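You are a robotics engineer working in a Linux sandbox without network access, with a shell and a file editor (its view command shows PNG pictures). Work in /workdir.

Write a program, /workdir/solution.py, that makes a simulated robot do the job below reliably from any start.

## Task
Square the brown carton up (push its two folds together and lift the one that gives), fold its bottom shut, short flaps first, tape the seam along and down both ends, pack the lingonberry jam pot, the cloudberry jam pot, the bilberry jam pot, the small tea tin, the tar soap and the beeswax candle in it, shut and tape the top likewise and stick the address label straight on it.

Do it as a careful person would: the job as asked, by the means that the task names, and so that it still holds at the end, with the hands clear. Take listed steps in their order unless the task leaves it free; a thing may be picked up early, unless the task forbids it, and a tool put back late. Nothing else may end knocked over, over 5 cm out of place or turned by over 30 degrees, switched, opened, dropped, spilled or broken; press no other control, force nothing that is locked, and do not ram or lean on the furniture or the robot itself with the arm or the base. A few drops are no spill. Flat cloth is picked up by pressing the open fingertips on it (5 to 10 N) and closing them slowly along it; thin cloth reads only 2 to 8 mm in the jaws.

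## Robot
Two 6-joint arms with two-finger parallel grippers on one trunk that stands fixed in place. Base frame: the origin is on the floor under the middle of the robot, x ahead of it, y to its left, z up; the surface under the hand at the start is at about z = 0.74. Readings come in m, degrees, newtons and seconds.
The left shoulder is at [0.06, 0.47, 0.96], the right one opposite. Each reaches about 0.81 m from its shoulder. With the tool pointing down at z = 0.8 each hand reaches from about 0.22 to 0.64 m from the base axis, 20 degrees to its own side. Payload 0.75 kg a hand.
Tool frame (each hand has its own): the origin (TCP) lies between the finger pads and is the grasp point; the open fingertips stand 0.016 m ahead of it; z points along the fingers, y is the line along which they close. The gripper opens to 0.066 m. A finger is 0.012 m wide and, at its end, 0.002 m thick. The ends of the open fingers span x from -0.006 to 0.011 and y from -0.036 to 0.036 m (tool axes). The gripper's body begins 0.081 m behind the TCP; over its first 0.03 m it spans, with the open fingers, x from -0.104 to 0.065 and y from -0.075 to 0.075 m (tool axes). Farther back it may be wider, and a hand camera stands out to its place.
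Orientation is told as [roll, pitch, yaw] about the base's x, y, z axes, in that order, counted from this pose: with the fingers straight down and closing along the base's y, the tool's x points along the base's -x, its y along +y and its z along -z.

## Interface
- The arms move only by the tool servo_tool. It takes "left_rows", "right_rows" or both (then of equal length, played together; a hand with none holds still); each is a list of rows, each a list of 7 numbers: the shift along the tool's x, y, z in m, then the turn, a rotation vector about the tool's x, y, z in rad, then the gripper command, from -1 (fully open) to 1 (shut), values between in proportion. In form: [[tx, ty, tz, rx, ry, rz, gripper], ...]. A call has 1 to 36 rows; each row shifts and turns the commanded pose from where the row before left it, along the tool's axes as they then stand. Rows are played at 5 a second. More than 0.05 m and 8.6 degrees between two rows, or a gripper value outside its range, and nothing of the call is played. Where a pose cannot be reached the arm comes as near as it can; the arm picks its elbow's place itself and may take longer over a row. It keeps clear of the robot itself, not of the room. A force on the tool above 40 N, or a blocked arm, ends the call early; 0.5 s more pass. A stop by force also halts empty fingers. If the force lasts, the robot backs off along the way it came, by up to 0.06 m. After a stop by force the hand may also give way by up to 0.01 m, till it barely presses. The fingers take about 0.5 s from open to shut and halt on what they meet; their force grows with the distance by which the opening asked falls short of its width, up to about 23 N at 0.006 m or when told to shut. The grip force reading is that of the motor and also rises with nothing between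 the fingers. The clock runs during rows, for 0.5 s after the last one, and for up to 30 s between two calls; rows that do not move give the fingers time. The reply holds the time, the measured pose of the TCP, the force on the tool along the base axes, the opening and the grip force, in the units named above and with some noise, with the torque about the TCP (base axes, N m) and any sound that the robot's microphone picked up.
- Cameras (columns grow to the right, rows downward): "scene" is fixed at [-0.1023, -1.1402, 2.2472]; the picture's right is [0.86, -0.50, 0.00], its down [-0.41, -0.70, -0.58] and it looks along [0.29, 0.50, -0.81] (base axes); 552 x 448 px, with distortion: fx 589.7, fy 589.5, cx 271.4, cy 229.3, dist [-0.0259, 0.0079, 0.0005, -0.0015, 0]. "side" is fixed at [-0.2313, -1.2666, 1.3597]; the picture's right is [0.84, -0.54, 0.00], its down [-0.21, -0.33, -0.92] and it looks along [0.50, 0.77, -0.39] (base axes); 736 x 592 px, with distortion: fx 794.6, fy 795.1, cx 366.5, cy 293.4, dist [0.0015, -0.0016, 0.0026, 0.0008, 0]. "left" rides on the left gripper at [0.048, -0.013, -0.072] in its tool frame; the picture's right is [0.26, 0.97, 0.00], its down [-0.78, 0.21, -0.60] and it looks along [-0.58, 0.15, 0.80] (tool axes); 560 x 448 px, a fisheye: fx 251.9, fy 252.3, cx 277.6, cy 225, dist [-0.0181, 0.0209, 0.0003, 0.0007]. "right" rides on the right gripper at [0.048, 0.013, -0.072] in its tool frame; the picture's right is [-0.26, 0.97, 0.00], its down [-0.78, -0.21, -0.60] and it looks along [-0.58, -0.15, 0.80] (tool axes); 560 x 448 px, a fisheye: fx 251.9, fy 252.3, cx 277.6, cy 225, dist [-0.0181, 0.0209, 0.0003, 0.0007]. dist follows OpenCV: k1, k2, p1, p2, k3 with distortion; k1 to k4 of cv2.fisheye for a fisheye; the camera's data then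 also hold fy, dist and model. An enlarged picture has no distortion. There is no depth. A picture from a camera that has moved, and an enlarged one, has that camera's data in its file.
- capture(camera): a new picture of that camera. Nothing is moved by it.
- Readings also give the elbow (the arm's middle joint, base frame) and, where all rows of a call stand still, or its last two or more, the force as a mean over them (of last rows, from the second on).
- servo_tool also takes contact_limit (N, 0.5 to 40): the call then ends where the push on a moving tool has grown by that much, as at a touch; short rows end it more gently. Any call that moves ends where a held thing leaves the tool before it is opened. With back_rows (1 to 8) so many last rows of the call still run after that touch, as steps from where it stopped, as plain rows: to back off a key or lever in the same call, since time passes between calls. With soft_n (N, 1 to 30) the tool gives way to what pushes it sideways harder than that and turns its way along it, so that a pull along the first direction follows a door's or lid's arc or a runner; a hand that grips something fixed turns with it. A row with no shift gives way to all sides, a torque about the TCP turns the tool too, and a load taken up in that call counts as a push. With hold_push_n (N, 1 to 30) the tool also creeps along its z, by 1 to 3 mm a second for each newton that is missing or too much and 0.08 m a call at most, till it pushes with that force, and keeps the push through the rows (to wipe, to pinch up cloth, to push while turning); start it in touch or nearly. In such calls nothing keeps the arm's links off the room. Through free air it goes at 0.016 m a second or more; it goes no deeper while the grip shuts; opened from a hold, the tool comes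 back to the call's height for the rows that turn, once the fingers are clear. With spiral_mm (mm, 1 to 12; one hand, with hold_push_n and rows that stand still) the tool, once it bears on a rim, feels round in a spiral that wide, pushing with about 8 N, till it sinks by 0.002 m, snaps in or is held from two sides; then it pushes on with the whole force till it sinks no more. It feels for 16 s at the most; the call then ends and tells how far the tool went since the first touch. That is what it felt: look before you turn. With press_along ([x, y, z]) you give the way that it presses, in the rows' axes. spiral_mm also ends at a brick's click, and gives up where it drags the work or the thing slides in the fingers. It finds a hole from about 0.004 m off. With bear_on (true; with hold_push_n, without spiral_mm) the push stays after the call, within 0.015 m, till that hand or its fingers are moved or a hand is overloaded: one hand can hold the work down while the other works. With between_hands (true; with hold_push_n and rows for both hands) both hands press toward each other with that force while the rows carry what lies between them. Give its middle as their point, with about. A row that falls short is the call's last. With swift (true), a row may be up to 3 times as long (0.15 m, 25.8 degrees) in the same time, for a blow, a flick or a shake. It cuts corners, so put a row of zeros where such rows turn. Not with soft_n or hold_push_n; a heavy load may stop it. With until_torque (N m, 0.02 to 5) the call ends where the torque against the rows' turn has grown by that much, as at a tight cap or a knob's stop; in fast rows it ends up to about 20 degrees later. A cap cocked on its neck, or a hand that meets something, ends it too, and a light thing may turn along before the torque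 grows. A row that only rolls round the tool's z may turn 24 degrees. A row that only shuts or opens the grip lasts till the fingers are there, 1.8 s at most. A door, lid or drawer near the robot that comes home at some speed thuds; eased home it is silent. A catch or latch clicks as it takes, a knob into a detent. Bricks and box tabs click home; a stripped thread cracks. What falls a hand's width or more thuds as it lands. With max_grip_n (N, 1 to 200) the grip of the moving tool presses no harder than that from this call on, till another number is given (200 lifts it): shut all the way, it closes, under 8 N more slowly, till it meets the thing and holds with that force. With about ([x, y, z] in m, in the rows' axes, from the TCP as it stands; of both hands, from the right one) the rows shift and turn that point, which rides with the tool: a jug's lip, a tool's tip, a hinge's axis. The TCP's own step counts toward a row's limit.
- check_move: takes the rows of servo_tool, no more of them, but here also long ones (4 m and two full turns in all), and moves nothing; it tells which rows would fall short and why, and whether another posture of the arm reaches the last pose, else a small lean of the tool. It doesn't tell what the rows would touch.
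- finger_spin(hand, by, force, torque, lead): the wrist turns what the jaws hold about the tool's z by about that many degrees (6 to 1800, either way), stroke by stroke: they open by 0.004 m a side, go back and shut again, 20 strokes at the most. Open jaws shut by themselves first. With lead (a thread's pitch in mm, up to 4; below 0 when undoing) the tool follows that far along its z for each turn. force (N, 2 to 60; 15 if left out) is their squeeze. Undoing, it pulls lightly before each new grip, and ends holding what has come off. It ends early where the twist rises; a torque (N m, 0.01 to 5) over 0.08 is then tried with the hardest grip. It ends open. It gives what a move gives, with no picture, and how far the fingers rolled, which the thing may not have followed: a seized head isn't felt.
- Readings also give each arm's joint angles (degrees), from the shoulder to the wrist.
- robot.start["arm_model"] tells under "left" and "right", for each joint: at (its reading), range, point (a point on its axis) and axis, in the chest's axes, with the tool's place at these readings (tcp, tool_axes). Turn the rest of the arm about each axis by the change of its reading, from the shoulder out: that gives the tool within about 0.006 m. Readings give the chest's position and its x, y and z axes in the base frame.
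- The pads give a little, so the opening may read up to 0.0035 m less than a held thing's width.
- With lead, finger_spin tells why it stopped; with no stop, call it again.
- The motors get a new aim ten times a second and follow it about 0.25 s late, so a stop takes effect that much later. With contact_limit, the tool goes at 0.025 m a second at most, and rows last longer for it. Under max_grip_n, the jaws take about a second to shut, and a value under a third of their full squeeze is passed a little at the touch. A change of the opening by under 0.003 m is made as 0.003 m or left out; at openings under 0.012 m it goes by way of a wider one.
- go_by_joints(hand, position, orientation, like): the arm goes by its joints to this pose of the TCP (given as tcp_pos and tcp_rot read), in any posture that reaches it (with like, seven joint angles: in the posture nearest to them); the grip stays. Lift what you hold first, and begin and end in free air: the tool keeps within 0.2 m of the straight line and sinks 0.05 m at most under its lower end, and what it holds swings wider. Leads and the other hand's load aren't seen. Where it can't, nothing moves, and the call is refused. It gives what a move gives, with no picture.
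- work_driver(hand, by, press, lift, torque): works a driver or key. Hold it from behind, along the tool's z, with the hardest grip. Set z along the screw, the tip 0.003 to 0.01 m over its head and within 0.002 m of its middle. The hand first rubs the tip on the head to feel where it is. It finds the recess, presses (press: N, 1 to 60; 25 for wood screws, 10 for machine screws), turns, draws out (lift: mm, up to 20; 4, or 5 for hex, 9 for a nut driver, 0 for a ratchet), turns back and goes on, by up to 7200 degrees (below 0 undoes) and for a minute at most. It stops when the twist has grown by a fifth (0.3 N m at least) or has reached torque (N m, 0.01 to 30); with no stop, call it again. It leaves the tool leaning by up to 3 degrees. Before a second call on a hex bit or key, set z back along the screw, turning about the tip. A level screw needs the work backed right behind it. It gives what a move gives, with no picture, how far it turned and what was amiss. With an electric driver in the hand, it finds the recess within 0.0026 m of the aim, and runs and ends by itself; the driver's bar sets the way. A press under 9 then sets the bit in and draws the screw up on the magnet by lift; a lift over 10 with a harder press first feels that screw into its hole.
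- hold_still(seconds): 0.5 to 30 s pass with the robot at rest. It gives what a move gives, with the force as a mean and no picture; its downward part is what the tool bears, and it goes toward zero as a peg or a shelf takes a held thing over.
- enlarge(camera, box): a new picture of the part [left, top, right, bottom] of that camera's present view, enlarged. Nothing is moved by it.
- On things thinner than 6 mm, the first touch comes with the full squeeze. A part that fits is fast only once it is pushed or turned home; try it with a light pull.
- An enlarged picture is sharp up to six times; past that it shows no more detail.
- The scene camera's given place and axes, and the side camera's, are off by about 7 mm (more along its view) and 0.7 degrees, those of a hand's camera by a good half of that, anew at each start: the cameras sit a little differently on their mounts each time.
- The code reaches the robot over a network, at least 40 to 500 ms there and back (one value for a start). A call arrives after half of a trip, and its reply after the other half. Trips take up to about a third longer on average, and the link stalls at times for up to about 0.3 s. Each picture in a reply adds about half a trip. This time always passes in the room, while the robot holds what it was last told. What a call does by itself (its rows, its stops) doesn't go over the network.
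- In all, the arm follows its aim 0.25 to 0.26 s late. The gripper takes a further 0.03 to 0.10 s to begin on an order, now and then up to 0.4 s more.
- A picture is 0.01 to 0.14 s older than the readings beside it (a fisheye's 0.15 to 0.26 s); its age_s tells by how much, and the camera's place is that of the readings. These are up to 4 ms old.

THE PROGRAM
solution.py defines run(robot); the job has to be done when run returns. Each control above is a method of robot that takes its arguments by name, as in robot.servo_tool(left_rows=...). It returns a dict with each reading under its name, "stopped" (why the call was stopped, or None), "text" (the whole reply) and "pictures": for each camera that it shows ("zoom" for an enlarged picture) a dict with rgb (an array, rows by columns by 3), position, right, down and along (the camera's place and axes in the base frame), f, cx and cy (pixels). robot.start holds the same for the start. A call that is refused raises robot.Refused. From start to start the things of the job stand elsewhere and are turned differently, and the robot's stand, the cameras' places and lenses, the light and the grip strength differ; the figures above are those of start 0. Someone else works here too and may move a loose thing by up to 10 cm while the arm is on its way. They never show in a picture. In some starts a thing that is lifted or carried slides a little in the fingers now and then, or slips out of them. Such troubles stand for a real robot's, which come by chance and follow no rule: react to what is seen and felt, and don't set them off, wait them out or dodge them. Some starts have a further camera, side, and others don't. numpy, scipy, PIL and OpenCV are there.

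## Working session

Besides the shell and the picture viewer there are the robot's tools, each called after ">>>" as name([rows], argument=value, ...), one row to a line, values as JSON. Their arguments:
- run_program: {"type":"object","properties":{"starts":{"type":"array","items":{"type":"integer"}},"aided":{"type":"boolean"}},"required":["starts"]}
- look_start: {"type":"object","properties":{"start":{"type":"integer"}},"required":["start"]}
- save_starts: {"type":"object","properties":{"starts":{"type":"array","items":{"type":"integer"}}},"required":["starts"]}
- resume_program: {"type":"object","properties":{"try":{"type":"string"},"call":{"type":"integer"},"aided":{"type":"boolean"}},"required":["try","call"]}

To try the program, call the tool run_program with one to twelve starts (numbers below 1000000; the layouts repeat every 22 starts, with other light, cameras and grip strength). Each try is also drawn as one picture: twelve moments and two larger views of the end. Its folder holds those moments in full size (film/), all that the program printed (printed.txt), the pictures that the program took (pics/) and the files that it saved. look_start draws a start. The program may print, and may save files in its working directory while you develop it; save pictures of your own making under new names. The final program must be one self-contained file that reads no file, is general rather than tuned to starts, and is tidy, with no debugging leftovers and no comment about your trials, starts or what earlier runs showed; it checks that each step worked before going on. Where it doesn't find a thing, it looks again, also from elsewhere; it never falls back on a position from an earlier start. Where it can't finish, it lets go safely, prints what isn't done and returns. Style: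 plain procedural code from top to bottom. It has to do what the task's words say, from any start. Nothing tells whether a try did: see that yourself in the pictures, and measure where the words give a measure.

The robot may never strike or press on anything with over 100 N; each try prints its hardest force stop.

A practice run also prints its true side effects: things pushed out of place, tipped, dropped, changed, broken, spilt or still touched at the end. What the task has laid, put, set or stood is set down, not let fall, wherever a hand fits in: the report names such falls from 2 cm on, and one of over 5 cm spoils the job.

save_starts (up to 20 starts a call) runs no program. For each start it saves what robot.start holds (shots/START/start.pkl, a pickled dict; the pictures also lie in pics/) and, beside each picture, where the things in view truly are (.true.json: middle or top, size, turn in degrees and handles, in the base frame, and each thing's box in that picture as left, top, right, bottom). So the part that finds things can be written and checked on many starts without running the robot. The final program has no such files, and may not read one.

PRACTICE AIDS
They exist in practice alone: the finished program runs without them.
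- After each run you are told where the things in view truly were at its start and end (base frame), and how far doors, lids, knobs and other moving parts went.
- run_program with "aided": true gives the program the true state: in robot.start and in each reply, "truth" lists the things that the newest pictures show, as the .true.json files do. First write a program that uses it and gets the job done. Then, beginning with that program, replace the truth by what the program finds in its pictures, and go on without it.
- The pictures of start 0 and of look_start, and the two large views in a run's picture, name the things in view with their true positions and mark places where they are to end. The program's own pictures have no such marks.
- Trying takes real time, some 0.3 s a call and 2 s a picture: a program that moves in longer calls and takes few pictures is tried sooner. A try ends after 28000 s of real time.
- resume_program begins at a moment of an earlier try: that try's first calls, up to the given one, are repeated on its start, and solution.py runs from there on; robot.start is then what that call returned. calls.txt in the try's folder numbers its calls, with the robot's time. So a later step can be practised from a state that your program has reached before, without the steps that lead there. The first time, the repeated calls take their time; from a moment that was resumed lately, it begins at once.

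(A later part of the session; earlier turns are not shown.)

```bash
cd /workdir && wc -l src/*.py dev/*.py && cat src/a_motion.py
```

```text
   316 src/a_motion.py
   268 src/b_see.py
   124 src/b_zfind.py
   307 src/c_goods.py
   387 src/d_carton.py
   196 src/e_tape.py
    69 src/f_flip.py
   111 src/g_label.py
    75 dev/aid.py
    11 dev/build.py
    11 dev/cal.py
    36 dev/cal2.py
    28 dev/carve.py
    38 dev/col.py
    28 dev/coll.py
    25 dev/dims.py
    97 dev/dry.py
    30 dev/e.py
    18 dev/e_close.py
    35 dev/e_flip.py
    44 dev/e_hold.py
    19 dev/e_overfold.py
    23 dev/e_short.py
    20 dev/e_stand.py
    25 dev/e_tip2.py
    21 dev/exp.py
    72 dev/flaps.py
    46 dev/geo.py
   172 dev/lib.py
     9 dev/mk.py
    19 dev/mont.py
    36 dev/off.py
    21 dev/ov.py
    22 dev/scan.py
   131 dev/see0.py
     4 dev/src.py
    28 dev/t1.py
    24 dev/t2.py
    25 dev/t3.py
    20 dev/t4.py
    15 dev/t5.py
    11 dev/t6.py
     6 dev/t7.py
     3 dev/t8.py
     6 dev/t9.py
    14 dev/tab.py
     9 dev/tab2.py
    10 dev/tv.py
    91 dev/x.py
    90 dev/x_truth.py
  3246 total
"""Squares up a flat carton, seals its bottom, packs it, seals its top and labels it."""
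import math

import cv2
import numpy as np
from scipy.linalg import block_diag
from scipy.optimize import linear_sum_assignment
from scipy.spatial.transform import Rotation

X, Y, Z = np.eye(3)
HANDS = ('left', 'right')
OPEN, SHUT = -1.0, 1.0
TABLE = 0.74
STRAIGHT_DOWN = np.diag([-1.0, 1.0, -1.0])
SHOULDER = {'left': np.array([0.06, 0.47, 0.96]), 'right': np.array([0.06, -0.47, 0.96])}
UPPER_ARM, FOREARM, WRIST_TO_TCP = 0.3058, 0.3, 0.1997
JOINT_LOW = np.array([-175, -100, -5, -172, -100, -172])
JOINT_HIGH = np.array([175, 68, 160, 172, 122, 172])
JOINT_SIGN = {'left': np.array([-1, 1, 1, -1, 1, -1]), 'right': np.ones(6)}

S = {}  # the robot, its newest readings, what the hands were told and where things were seen


class GiveUp(Exception):
    """A step could not be done."""


# ---------------------------------------------------------------- geometry

def vec(*values):
    return np.array(values, float)


def unit(v):
    return v / np.linalg.norm(v)


def heading(az):
    return vec(math.cos(math.radians(az)), math.sin(math.radians(az)), 0)


def axes_of(az):
    return heading(az), heading(az + 90)


def sloping(direction, degrees):
    return math.cos(math.radians(degrees)) * direction + math.sin(math.radians(degrees)) * Z


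def azimuth(v):
    return float(np.degrees(np.arctan2(v[1], v[0])))


def wrap(angle, period=360):
    return (angle + period / 2) % period - period / 2


def spin(rotvec):
    return cv2.Rodrigues(np.asarray(rotvec, float))[0]


def rotvec_of(R):
    return cv2.Rodrigues(R)[0].ravel()


def turn(axis, degrees):
    return spin(axis * math.radians(degrees))


def pointing(az, pitch=90, roll=0):
    """Tool axes for fingers that point to az, pitch below level. Roll 0 has the hand's camera below them."""
    return turn(Z, az) @ turn(Y, pitch - 90) @ STRAIGHT_DOWN @ turn(Z, -roll)


def grip_for(gap):
    return float(np.clip(1 - gap / 0.033, OPEN, SHUT))


def raised(pose, by):
    return (pose[0] + by * Z, *pose[1:])


def between(a, b, steps):
    """The poses from a (left out) to b."""
    rv = rotvec_of(a[1].T @ b[1])
    return [(a[0] + (b[0] - a[0]) * k / steps, a[1] @ spin(rv * k / steps)) for k in range(1, steps + 1)]


def steps_for(a, b, length, degrees):
    angle = np.degrees(np.linalg.norm(rotvec_of(a[1].T @ b[1])))
    return max(1, int(np.ceil(max(np.linalg.norm(b[0] - a[0]) / length, angle / degrees) - 1e-6)))


# ---------------------------------------------------------------- the arms

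def postures(hand, p, R):
    """The wrist's distance from the shoulder and the two sets of joint angles that reach a pose."""
    x, y, z = (p - WRIST_TO_TCP * R[:, 2] - SHOULDER[hand]).tolist()
    reach = math.sqrt(x * x + y * y + z * z)
    m = min(max(reach, 0.05), UPPER_ARM + FOREARM - 1e-4)
    waist, rise = math.atan2(y, x), math.atan2(z, math.hypot(x, y))
    lift = rise + math.acos((UPPER_ARM ** 2 + m * m - FOREARM ** 2) / (2 * UPPER_ARM * m))
    slope = math.acos((FOREARM ** 2 + m * m - UPPER_ARM ** 2) / (2 * FOREARM * m)) - rise
    cw, sw, cs, ss = math.cos(waist), math.sin(waist), math.cos(slope), math.sin(slope)
    M = (np.array([[cw * cs, sw * cs, -ss], [-sw, cw, 0], [cw * ss, sw * ss, cs]]) @ R).tolist()
    bend, twist = math.atan2(math.hypot(M[1][2], M[2][2]), M[0][2]), math.atan2(M[1][2], -M[2][2])
    ct, st = math.cos(twist), math.sin(twist)
    roll = math.atan2(math.sin(bend) * M[0][1] + math.cos(bend) * (ct * M[2][1] - st * M[1][1]), ct * M[1][1] + st * M[2][1])
    waist, lift, slope, twist, bend, roll = map(math.degrees, (waist, lift, slope, twist, bend, roll))
    arm = [waist, 78.8 - lift, slope + 11.2 + lift]
    return reach, np.array([arm + [twist, bend, roll], arm + [wrap(twist + 180), -bend, wrap(roll + 180)]])


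def pose_of(hand, q):
    """The tool's pose at these joint angles."""
    lift = 78.8 - q[1]
    slope = q[2] - 11.2 - lift
    wrist = SHOULDER[hand] + UPPER_ARM * sloping(heading(q[0]), lift) + FOREARM * sloping(heading(q[0]), -slope)
    R = turn(Z, q[0]) @ turn(Y, slope) @ turn(X, q[3]) @ turn(Y, q[4]) @ turn(X, q[5]) @ np.c_[-Z, Y, X]
    return wrist + WRIST_TO_TCP * R[:, 2], R


def nearest_posture(hand, p, R, like):
    reach, options = postures(hand, p, R)
    changes = wrap(options - like)
    return reach, like + changes[np.abs(changes).sum(axis=1).argmin()]


def ease(reach, q):
    """How far a posture is from the joints' ends, full stretch and a straight wrist, in about degrees."""
    return min((0.6 - reach) * 500, np.minimum(q - JOINT_LOW, JOINT_HIGH - q).min(), abs(q[4]) - 6)


def ease_along(hand, q, ways):
    """The least ease on the path through ways, for an arm that starts in posture q."""
    least = 90.0
    for a, b in zip([ways[0]] + list(ways), ways):
        for p, R in between(a, b, steps_for(a, b, 0.04, 10)):
            reach, q = nearest_posture(hand, p, R, q)
            least = min(least, ease(reach, q))
    return least


def best_posture(hand, ways):
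    """The ease of a path and the posture to begin it in."""
    now = joints(hand)
    rated = [(ease_along(hand, q, ways), q) for q in postures(hand, *ways[0][:2])[1]]
    return max(rated, key=lambda r: min(r[0], 12) - 0.01 * np.abs(r[1] - now).max())


def call(name, **args):
    reply = getattr(S['robot'], name)(**args)
    if 'left_tcp_pos' in reply:
        S['now'] = reply
    S['heard'] += ' '.join(line for line in reply['text'].split('\n') if line.startswith('heard'))
    return reply


def joints(hand):
    return np.delete(np.array(S['now'][hand + '_joint angles'], float), 2) * JOINT_SIGN[hand]


def read_tool(hand):
    R = Rotation.from_euler('xyz', S['now'][hand + '_tcp_rot'], degrees=True).as_matrix()
    return np.array(S['now'][hand + '_tcp_pos'], float), R @ STRAIGHT_DOWN


def offset_pose(hand, pose, q, offsets):
    """Where a pose that rides on the hand gets to when the arm's joints and its foot are off by offsets."""
    (p0, R0), (p1, R1) = pose_of(hand, q), pose_of(hand, q + offsets[:6])
    return p1 + R1 @ R0.T @ (pose[0] - p0) + offsets[6:9], R1 @ R0.T @ pose[1]


def tool(hand):
    """The tool's true pose, as far as the pictures have shown how the readings err."""
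    return offset_pose(hand, read_tool(hand), joints(hand), S['offsets'][hand])


def as_read(hand, pose, q):
    """What the readings say when the tool truly is at a pose, in posture q."""
    return offset_pose(hand, pose, q, -S['offsets'][hand])


def gap(hand):
    return S['now'][hand + '_finger_gap']


def reset_aim(hand, aim, told):
    S['aim'][hand], S['told'][hand], S['bias'][hand] = aim, told, np.zeros(6)


def move(left=None, right=None, speed=0.15, rate=38, rest=1, **options):
    """Lead the hands through lists of (position, axes[, grip]). Tells whether they were not stopped."""
    ways = {h: w for h, w in zip(HANDS, (left, right)) if w}
    rows, q = {h: [] for h in ways}, {h: joints(h) for h in ways}
    for i in range(max(map(len, ways.values()))):
        goals = {}
        for h, w in ways.items():
            p, R, *grip = w[min(i, len(w) - 1)]
            for pose in between(S['aim'][h], (p, R), steps_for(S['aim'][h], (p, R), 0.04, 10)):
                q[h] = nearest_posture(h, *pose, q[h])[1]
            S['aim'][h] = (p, R)
            S['grip'][h] = grip[0] if grip else S['grip'][h]
            p, R = as_read(h, (p, R), q[h])
            goals[h] = (p + S['bias'][h][:3], spin(S['bias'][h][3:]) @ R)
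        steps = max(steps_for(S['told'][h], goals[h], speed / 5, rate / 5) for h in ways)
        for h in ways:
            for p, R in between(S['told'][h], goals[h], steps):
                p0, R0 = S['told'][h]
                rows[h].append([*map(float, R0.T @ (p - p0)), *map(float, rotvec_of(R0.T @ R)), S['grip'][h]])
                S['told'][h] = (p, R)
    for h in ways:
        rows[h] += [[0.0] * 6 + [S['grip'][h]]] * rest
    for i in range(0, max(map(len, rows.values())), 36):
        reply = call('servo_tool', **{h + '_rows': r[i:i + 36] for h, r in rows.items()}, **options)
        if reply['stopped'] or 'out of reach' in reply['text']:
            for h in ways:
                reset_aim(h, tool(h), read_tool(h))
            return False
    return True


def go(hand, *ways, **options):
    return move(**{hand: list(ways)}, **options)


def shift(hand, *offsets, **options):
    """Move the aim by offsets, each counted from where it is now."""
    p, R = S['aim'][hand]
    return go(hand, *[(p + d, R) for d in offsets], **options)


def set_grip(hand, grip, rest=4):
    return go(hand, (*S['aim'][hand], grip), rest=rest)


def press_down(hand, push, offset, **options):
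    """Move by an offset while the robot keeps a downward push. The aim follows as the tool creeps down."""
    p, R = S['aim'][hand]
    done = go(hand, (p + offset, R), hold_push_n=push, press_along=(R.T @ -Z).tolist(), **options)
    crept = tool(hand)[0][2] - S['aim'][hand][0][2]
    S['aim'][hand], S['told'][hand] = raised(S['aim'][hand], crept), raised(S['told'][hand], crept)
    return done


def let_up(hand, by=0.06):
    """Lift a hand that has pressed down. The robot aimed deeper than it was told, so the lag is taken anew."""
    if shift(hand, by * Z, speed=0.1):
        trim(hand, gain=1)


def trim(hand, free=None, gain=0.85):
    """The joints are soft: from now on, ask for as much more as the tool fell short, except along free."""
    (p, R), (q, Q) = S['aim'][hand], tool(hand)
    short = p - q
    if free is not None:
        short -= free * (short @ free)
    S['bias'][hand] = S['bias'][hand] + gain * np.r_[short, rotvec_of(R @ Q.T)]


def detour(hand, goal, q):
    """By how much to rise first and to come down last, so that a move by the joints clears what stands on the table."""
    blocks, now, rated = obstacles(), S['aim'][hand], []
    wanted = min(0.05, room_for(now, blocks) - 0.008, room_for(goal, blocks) - 0.008)
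    for up, down in ((0, 0), (0.06, 0), (0, 0.06), (0.06, 0.06), (0.12, 0), (0, 0.12), (0.12, 0.06), (0.06, 0.12), (0.12, 0.12), (0.2, 0.12), (0.12, 0.2)):
        ends = []
        for pose, like, by in ((now, joints(hand), up), (goal, q, down)):
            reach, options = postures(hand, *raised(pose, by)[:2])
            nearest = options[np.abs(options - like).sum(axis=1).argmin()]
            ends += [nearest] if by == 0 or ease(reach, nearest) > 0 else []
        if len(ends) == 2:
            room = min(room_for(pose_of(hand, ends[0] + s * (ends[1] - ends[0])), blocks) for s in np.linspace(0.05, 0.95, 15))
            rated.append((room, up, down))
            if room > wanted:
                break
    return max(rated)[1:]


def swing_to(hand, pose, q):
    """Go by the joints to a pose, in the posture nearest to q. Tells whether there was a way."""
    told = as_read(hand, pose, nearest_posture(hand, *pose, q)[1])
    rpy = Rotation.from_matrix(told[1] @ STRAIGHT_DOWN).as_euler('xyz', degrees=True)
    try:
        call('go_by_joints', hand=hand, position=told[0].tolist(), orientation=rpy.tolist(),
             like=np.insert(q * JOINT_SIGN[hand], 2, 0).tolist())
    except S['robot'].Refused:
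        return False
    reset_aim(hand, pose, told)
    return True


def travel(hand, *ways):
    """Go through free air to the first of ways, in the posture that suits all of them."""
    q = best_posture(hand, ways)[1]
    up, down = detour(hand, ways[0][:2], q)
    if up:
        shift(hand, up * Z, rest=0)
    if len(ways[0]) > 2 and ways[0][2] != S['grip'][hand]:
        set_grip(hand, ways[0][2], rest=0)
    goal = raised(ways[0], down)[:2]
    if not swing_to(hand, goal, q):
        start, options = joints(hand), postures(hand, *goal)[1]
        end = options[np.abs(options - q).sum(axis=1).argmin()]
        for part in (start + s * (end - start) for s in (1 / 3, 2 / 3, 1)):
            part[4] = math.copysign(max(abs(part[4]), 8), part[4])
            if not swing_to(hand, pose_of(hand, part), part):
                raise GiveUp(f'the {hand} arm finds no way')
    if down:
        go(hand, ways[0])


def begin(robot):
    S.update(robot=robot, now=robot.start, heard='', aim={}, told={}, bias={}, grip={h: OPEN for h in HANDS},
             offsets={h: np.zeros(15) for h in HANDS}, doubt=first_doubt())
    for hand in HANDS:
        reset_aim(hand, tool(hand), read_tool(hand))
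```

```bash
cd /workdir && cat src/b_see.py
```

```text
# ---------------------------------------------------------------- pictures

COLOURS = {  # ranges of log(red / green), log(green / blue) and log brightness
    'table': ((0.38, 0.8), (-0.08, 0.23), (2.9, 5.2)), 'card': ((0.08, 0.4), (0.17, 0.47), (3.6, 5.6)),
    'brown': ((0.3, 0.8), (0.3, 1.2), (2.9, 5.2)), 'gold': ((0.2, 1.0), (0.7, 2), (2.9, 4.75)),
    'yellow': ((0, 0.4), (0.55, 1.3), (4.45, 5.6)), 'orange': ((0.33, 0.7), (0.55, 2), (4.1, 5.4)),
    'red': ((0.85, 2), (-0.5, 0.35), (3.2, 5.2)), 'purple': ((0.25, 0.9), (-1, -0.15), (2.9, 5)),
    'green': ((-1, 0), (0.17, 0.7), (2.9, 5.2)), 'white': ((-0.12, 0.12), (-0.12, 0.12), (4.9, 6)),
    'grey': ((-0.25, 0.15), (-0.3, 0.15), (2.9, 4.8))}
ARM_SPREAD = np.r_[1, 1.3, 1, 2.6, 1.9, 2.1, [0.002] * 3, [0.003] * 3, [0.007] * 3]  # joints, foot, camera mount
PICTURE_SPREAD = np.r_[[0.002] * 3, [0.007] * 3]
FINGER = np.array([(0.01, 0, 0.016), (-0.005, 0, 0.016), (-0.026, 0, -0.066), (0.017, 0.048, -0.04), (0.01, 0.05, -0.066)])


def offset_effects(hand, q, point):
    """How a point of the hand's camera shifts and turns with each of the arm's offsets."""
    moved = [offset_pose(hand, (point, np.eye(3)), q, change) for change in 0.01 * np.eye(9)]
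    return np.c_[np.array([np.r_[p - point, rotvec_of(R)] for p, R in moved]).T * 100, np.kron(np.eye(2), pose_of(hand, q)[1])]


def first_doubt():
    """The covariance of both arms' offsets before any picture: together they shift a lowered tool by a few mm only."""
    sureness = []
    for hand in HANDS:
        point = SHOULDER[hand] * vec(0, 0.5, 0) + vec(0.4, 0, 0.8)
        effects = offset_effects(hand, postures(hand, point, STRAIGHT_DOWN)[1][0], point)[:3] * (np.arange(15) < 9) / 0.006
        sureness.append(np.diag(ARM_SPREAD ** -2) + effects.T @ effects)
    return np.linalg.inv(block_diag(*sureness))


def place_camera(view, offsets, own=np.zeros(6)):
    eye, axes = offset_pose(view['hand'], view['read'], view['q'], offsets)
    error = view['effects'][:, 9:] @ offsets[9:] + own
    view['eye'], view['axes'] = eye + error[:3], spin(error[3:]) @ axes


def project(view, points):
    d = (points - view['eye']) @ view['axes']
    r = np.hypot(d[..., 0], d[..., 1]) + 1e-9
    angle = np.arctan2(r, d[..., 2])
    radius = angle * np.polyval([*view['dist'][::-1], 1], np.minimum(angle ** 2, 2))
    return d[..., :2] * (radius / r)[..., None] * (view['f'], view['fy']) + (view['cx'], view['cy'])


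def pixels(image, uv):
    """An image's values at an array of places."""
    places = uv.reshape(-1, 2).astype(np.float32)
    rows = np.resize(places, (len(places) // 512 + 1, 512, 2))
    values = cv2.remap(image, rows, None, cv2.INTER_LINEAR).reshape(-1, *image.shape[2:])
    return values[:len(places)].reshape(uv.shape[:-1] + image.shape[2:])


def look(hand):
    """A picture from a hand's camera, with its colours sorted and the fingers masked."""
    picture = call('capture', camera=hand)['pictures'][hand]
    r, g, b = np.log(cv2.GaussianBlur(picture['rgb'].astype(np.float32), (0, 0), 0.9) + 10).transpose(2, 0, 1)
    eye, axes = np.array(picture['position'], float), np.array([picture[k] for k in ('right', 'down', 'along')], float).T
    view = dict(picture, hand=hand, q=joints(hand), read=(eye, axes), eye=eye, axes=axes,
                effects=offset_effects(hand, joints(hand), eye), tint=np.dstack([r - g, g - b, (r + g + b) / 3]))
    rows, columns = np.indices(r.shape)
    free = ((np.hypot(columns - view['cx'], rows - view['cy']) < 1.1 * view['f']) & (rows < 405)).astype(np.uint8)
    p, R = read_tool(hand)
    for side in (-1, 1):
        corners = project(view, p + ((FINGER + gap(hand) / 2 * Y) * (1, side, 1)) @ R.T)
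        cv2.fillConvexPoly(free, cv2.convexHull(corners.astype(np.int32)), 0)
    view['free'] = cv2.erode(free, np.ones((13, 13)), borderValue=0).astype(np.float32)
    for name, ranges in COLOURS.items():
        low, high = np.float32(ranges).T
        view[name] = np.clip(np.minimum(view['tint'] - low, high - view['tint']).min(axis=2) / 0.08 + 0.5, 0, 1)
    view['thing'], view['carton'] = 1 - view['table'], np.maximum(view['card'], 0.6 * view['brown'])
    place_camera(view, S['offsets'][hand])
    return view


# ---------------------------------------------------------------- shapes
# A thing's state is its x, y and azimuth, and for the carton also the angles of its walls and flaps.

def arc(centre, radius, first, last, count):
    angles = np.radians(np.linspace(first, last, count))
    return centre + radius * np.c_[np.cos(angles), np.sin(angles), 0 * angles]


def cuboid_faces(centre, az, length, width, height):
    e, f = axes_of(az)
    foot = centre + np.outer((1, -1, -1, 1), length * e) + np.outer((1, 1, -1, -1), width * f)
    return [foot + height * Z] + [np.array([foot[k], foot[k - 1], foot[k - 1] + height * Z, foot[k] + height * Z]) for k in range(4)]


def can_faces(centre, radius, height, eye):
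    """An upright cylinder's top and the part of its side that faces the eye."""
    way = (eye - centre)[:2]
    half = math.degrees(math.acos(min(0.98, radius / np.linalg.norm(way))))
    front = arc(centre, radius, azimuth(way) - half, azimuth(way) + half, 9)
    return [arc(centre + height * Z, radius, 0, 342, 20), np.r_[front, front[::-1] + height * Z]]


def carton_faces(middle, e, f, wall_angle, flaps):
    """The walls and flaps of a tube along e x f. Flaps are counted round from the long wall at -f, upper end first."""
    w, long = np.cross(e, f), (LONG + 0.0015) * e
    short = (SHORT + 0.0015) * (math.cos(math.radians(wall_angle)) * e + math.sin(math.radians(wall_angle)) * f)
    corners, faces = [middle - short - long, middle - short + long, middle + short + long, middle + short - long], []
    for k in range(4):
        a, b, hinge = corners[k], corners[(k + 1) % 4], (0.048, 0.044)[k % 2] * w
        along = unit(b - a)
        faces.append(np.array([a - hinge, b - hinge, b + hinge, a + hinge]))
        for end, angle in ((1, math.radians(flaps[k])), (-1, math.radians(flaps[k + 4]))):
            out = FLAP * (math.cos(angle) * end * w + math.sin(angle) * np.cross(w, along))
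            p, q = a + 0.004 * along + end * hinge, b - 0.004 * along + end * hinge
            faces.append(np.array([p, q, q + out, p + out]))
    return faces


def shape(name, state, eye):
    """A thing's faces, each with its colour."""
    c, az = vec(state[0], state[1], TABLE), state[2]
    e, f = axes_of(az)
    if name == 'carton':
        return [('carton', face) for face in carton_faces(c + 0.003 * Z + SHORT * sloping(e, state[3]), e, Z, state[3], [0] * 8)]
    if name == 'box':
        flaps = [*state[4:8]] + [0 if S['crease'] == HIGH else 90] * 4
        return [('carton', face) for face in carton_faces(c + (S['crease'] - 0.048) * Z, e, f, state[3], flaps)]
    if name == 'gun':
        roll = c + 0.034 * e + 0.0075 * f + 0.004 * Z
        reds = [arc(roll + 0.048 * Z, 0.036, 0, 342, 20), *cuboid_faces(c - 0.09 * e - 0.018 * f + 0.013 * Z, az, 0.063, 0.0105, 0.029)]
        return [('orange', face) for face in can_faces(roll, 0.055, 0.048, eye)] + [('red', face) for face in reds]
    if name == 'label':
        return [('white', cuboid_faces(c, az, LABEL_END, 0.038, LABEL_HEIGHT)[0])]
    if name == 'sheet':
        return [('white', c + 0.003 * Z + np.outer((1, -1, -1, 1), 0.21 * f) + np.outer((0, 0, 1, 1), 0.297 * sloping(e, 60)))]
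    if name == SOAP:
        return [('card', face) for face in cuboid_faces(c, az, 0.033, 0.022, 0.026)]
    height, width, colour = GOODS[name]
    return [('yellow' if colour == 'yellow' else 'thing', face) for face in can_faces(c, width / 2, height - 0.002, eye)]


def hidden(points, faces, eye):
    """Which points lie behind one of the four-cornered faces."""
    rays, behind = points - eye, np.zeros(len(points), bool)
    for corner, second, _, last in (face for face in faces if len(face) == 4):
        sides = np.array([second - corner, last - corner])
        normal, lengths = np.cross(*sides), np.linalg.norm(sides, axis=1)
        share = (corner - eye) @ normal / (rays @ normal + 1e-12)
        within = np.abs((eye + share[:, None] * rays - corner) @ sides.T / lengths - lengths / 2) < lengths / 2 + 0.002
        behind |= within.all(axis=1) & (share > 0) & ((1 - share) * np.linalg.norm(rays, axis=1) > 0.006)
    return behind


def edge_points(view, name, state):
    """Points on a thing's edges that no face of its own hides, each with the way out of its face in the picture."""
    colours, faces = zip(*shape(name, state, view['eye']))
    corners, sizes = np.concatenate(faces), [len(face) for face in faces]
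    following = np.concatenate([start + np.roll(np.arange(n), -1) for start, n in zip(np.cumsum([0] + sizes), sizes)])
    counts = np.ceil(np.linalg.norm(corners[following] - corners, axis=1) / 0.009 + 1e-6).astype(int)
    first = np.repeat(np.arange(len(corners)), counts)
    share = ((np.concatenate([np.arange(n) for n in counts]) + 0.5) / counts[first])[:, None]
    way, face = corners[following[first]] - corners[first], np.repeat(np.arange(len(faces)), sizes)[first]
    points = corners[first] + share * way
    uv = project(view, points)
    normal = (project(view, points + 0.01 * way) - uv)[:, ::-1] * (1, -1)
    covered = np.zeros(view['free'].shape, np.float32)
    for k in range(len(faces)):
        normal[face == k] *= np.sign(cv2.contourArea(uv[face == k].astype(np.float32), oriented=True))
        cv2.fillPoly(covered, [uv[face == k].round().astype(np.int32)], 1)
    normal /= np.linalg.norm(normal, axis=1)[:, None] + 1e-12
    edges = dict(first=first, second=following[first], share=share, point=points, uv=uv, normal=normal,
                 colour=np.array(colours)[face], rim=pixels(covered, uv + 3 * normal) < 0.5)
    seen = ~hidden(points, faces, view['eye'])
    return {key: values[seen] for key, values in edges.items()}


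def colour_at(view, colours, uv):
    values = np.zeros(uv.shape[:-1])
    for colour in set(colours):
        values[colours == colour] = pixels(view[colour], uv[colours == colour])
    return values


def pixel_gradient(view, points, normal):
    """How far points move along their normals in the picture as they are shifted along x, y and z."""
    return ((project(view, points + 1e-4 * np.eye(3)[:, None]) - project(view, points)) * normal).sum(axis=2).T * 1e4


def search(views, name, state, spots):
    """Rate spots for a thing that is turned as in state, from 0 to 1, by the colours' contrast across its outline."""
    total, count = np.zeros(len(spots)), np.zeros(len(spots))
    for view in views:
        place_camera(view, S['offsets'][view['hand']])
        edges = edge_points(view, name, state)
        rim = np.flatnonzero(edges['rim'])
        rim = rim[::len(rim) // 40 + 1]
        out = pixel_gradient(view, edges['point'][rim], edges['normal'][rim])
        out *= (0.011 if name in ('carton', 'box', 'sheet') else 0.005) / np.linalg.norm(out, axis=1)[:, None]
        eye, centre, places = (p[..., 0] + 1j * p[..., 1] for p in (view['eye'], state, spots))
        swing = np.exp(1j * np.angle((eye - places) / (eye - centre)) * (name in CANS))
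        probes = (edges['point'][rim] + np.array([-out, 1.4 * out]))[..., None, :]
        flat = (probes[..., 0] + 1j * probes[..., 1] - centre) * swing + places
        inside, outside = project(view, np.stack([flat.real, flat.imag, probes[..., 2] + 0 * flat.real], axis=-1))
        seen = pixels(view['free'], inside) * pixels(view['free'], outside) / max(len(rim), 1)
        total += (seen * (colour_at(view, edges['colour'][rim], inside) - colour_at(view, edges['colour'][rim], outside))).sum(axis=0)
        count += seen.sum(axis=0)
    return total / np.maximum(count, 0.8 + 0.1 * count)


def best_state(views, name, spots, azimuths, rest=()):
    """The best rating among spots and azimuths, and its state. A second round takes the outline as it looks there."""
    for _ in range(2):
        ratings = np.array([search(views, name, vec(*np.median(spots, axis=0)[:2], az, *rest), spots) for az in azimuths])
        row, column = np.unravel_index(ratings.argmax(), ratings.shape)
        state, spots = vec(*spots[column, :2], azimuths[row], *rest), spots[column] + grid(*2 * [np.arange(-0.015, 0.016, 0.005)], [0])
    return ratings.max(), state


def match(view, name, state, width):
    """Pair a thing's edge points with the picture's edges within about width pixels."""
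    edges = edge_points(view, name, state)
    seen = pixels(view['free'], edges['uv']) > 0.9
    edges = {key: values[seen] for key, values in edges.items()}
    steps = np.arange(-2.5 * width - 2.5, 2.5 * width + 2.6, 0.5)
    line = edges['uv'][:, None] + steps[:, None] * edges['normal'][:, None]
    tint, colour = pixels(view['tint'], line), colour_at(view, edges['colour'], line)
    change = np.linalg.norm((tint[:, 5:-3] - tint[:, 3:-5]) * (1.5, 1.5, 0.7), axis=2)
    peak = change[:, 1:-1] * (change[:, 1:-1] >= change[:, 2:]) * (change[:, 1:-1] > change[:, :-2])
    pull = peak ** 2 / (peak ** 2 + 0.1 ** 2) * (0.25 + 0.75 * colour[:, :-10]) * (1 - 0.7 * edges['rim'][:, None] * colour[:, 10:])
    pull *= np.exp(-0.5 * (steps[5:-5] / width) ** 2) * pixels(view['free'], line[:, 5:-5])
    offset = pull @ steps[5:-5] / (pull.sum(axis=1) + 1e-9)
    return dict(edges, view=view, name=name, target=edges['uv'] + offset[:, None] * edges['normal'],
                weight=pull.sum(axis=1) / (pull.sum(axis=1) + 0.25))


def linearise(m, state):
    """How far a match's points miss their targets, and how that changes with the state and with the camera's pose."""
    view, points = m['view'], []
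    for change in np.r_[np.zeros((1, len(state))), 1e-5 * np.eye(len(state))]:
        corners = np.concatenate([face for _, face in shape(m['name'], state + change, view['eye'])])
        points.append(corners[m['first']] * (1 - m['share']) + corners[m['second']] * m['share'])
    g = pixel_gradient(view, points[0], m['normal'])
    miss = ((m['target'] - project(view, points[0])) * m['normal']).sum(axis=1)
    return miss, ((np.array(points[1:]) - points[0]) * g).sum(axis=2).T * 1e5, -np.c_[g, np.cross(points[0] - view['eye'], g)]


def fit(views, guesses, widths=(7, 5, 3.5, 2.5, 2, 1.5), paired=None, learn=False):
    """Fit things to pictures together with the errors of the cameras' poses; with learn, keep what that tells about the arms.

    Gives each thing's state and the share of its outline that the pictures bear out."""
    spreads = [vec(0.03, 0.03, 15, 5, 12, 12, 12, 12)[:len(state)] for state in guesses.values()]
    start = np.concatenate([*S['offsets'].values(), np.zeros(6 * len(views)), *guesses.values()])
    sureness = block_diag(np.linalg.inv(S['doubt']), np.diag(np.concatenate([PICTURE_SPREAD] * len(views) + spreads) ** -2))
    ends = np.cumsum([15, 15] + [6] * len(views) + [len(state) for state in guesses.values()])
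    slots = dict(zip([*HANDS, *map(id, views), *guesses], np.split(np.arange(len(start)), ends)))
    x = start.copy()
    for width in [*([None] * 4 if paired else []), *widths]:
        for view in views:
            place_camera(view, x[slots[view['hand']]], x[slots[id(view)]])
        matches = [match(view, name, x[slots[name]], width) for view in views for name in guesses] if width else paired
        H, b = sureness.copy(), sureness @ (start - x)
        for m in matches:
            miss, by_state, by_camera = linearise(m, x[slots[m['name']]])
            J = np.c_[by_state, by_camera, by_camera @ m['view']['effects']]
            used = np.r_[slots[m['name']], slots[id(m['view'])], slots[m['view']['hand']]]
            weight = m['weight'] / (9 + 0.2 * np.mean(miss ** 2) if len(miss) and not width else 9)
            H[np.ix_(used, used)] += J.T @ (J * weight[:, None])
            b[used] += J.T @ (weight * miss)
        x = x + np.linalg.solve(H, b)
    if learn:
        S['offsets'] = {hand: x[slots[hand]] for hand in HANDS}
        S['doubt'] = np.linalg.inv(H)[:30, :30] + 0.005 * first_doubt()
    rims = {name: np.concatenate([m['weight'][m['rim']] for m in matches if m['name'] == name]) for name in guesses}
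    return {name: (x[slots[name]], rims[name].sum() / (0.75 * len(rims[name]) + 3)) for name in guesses}
```

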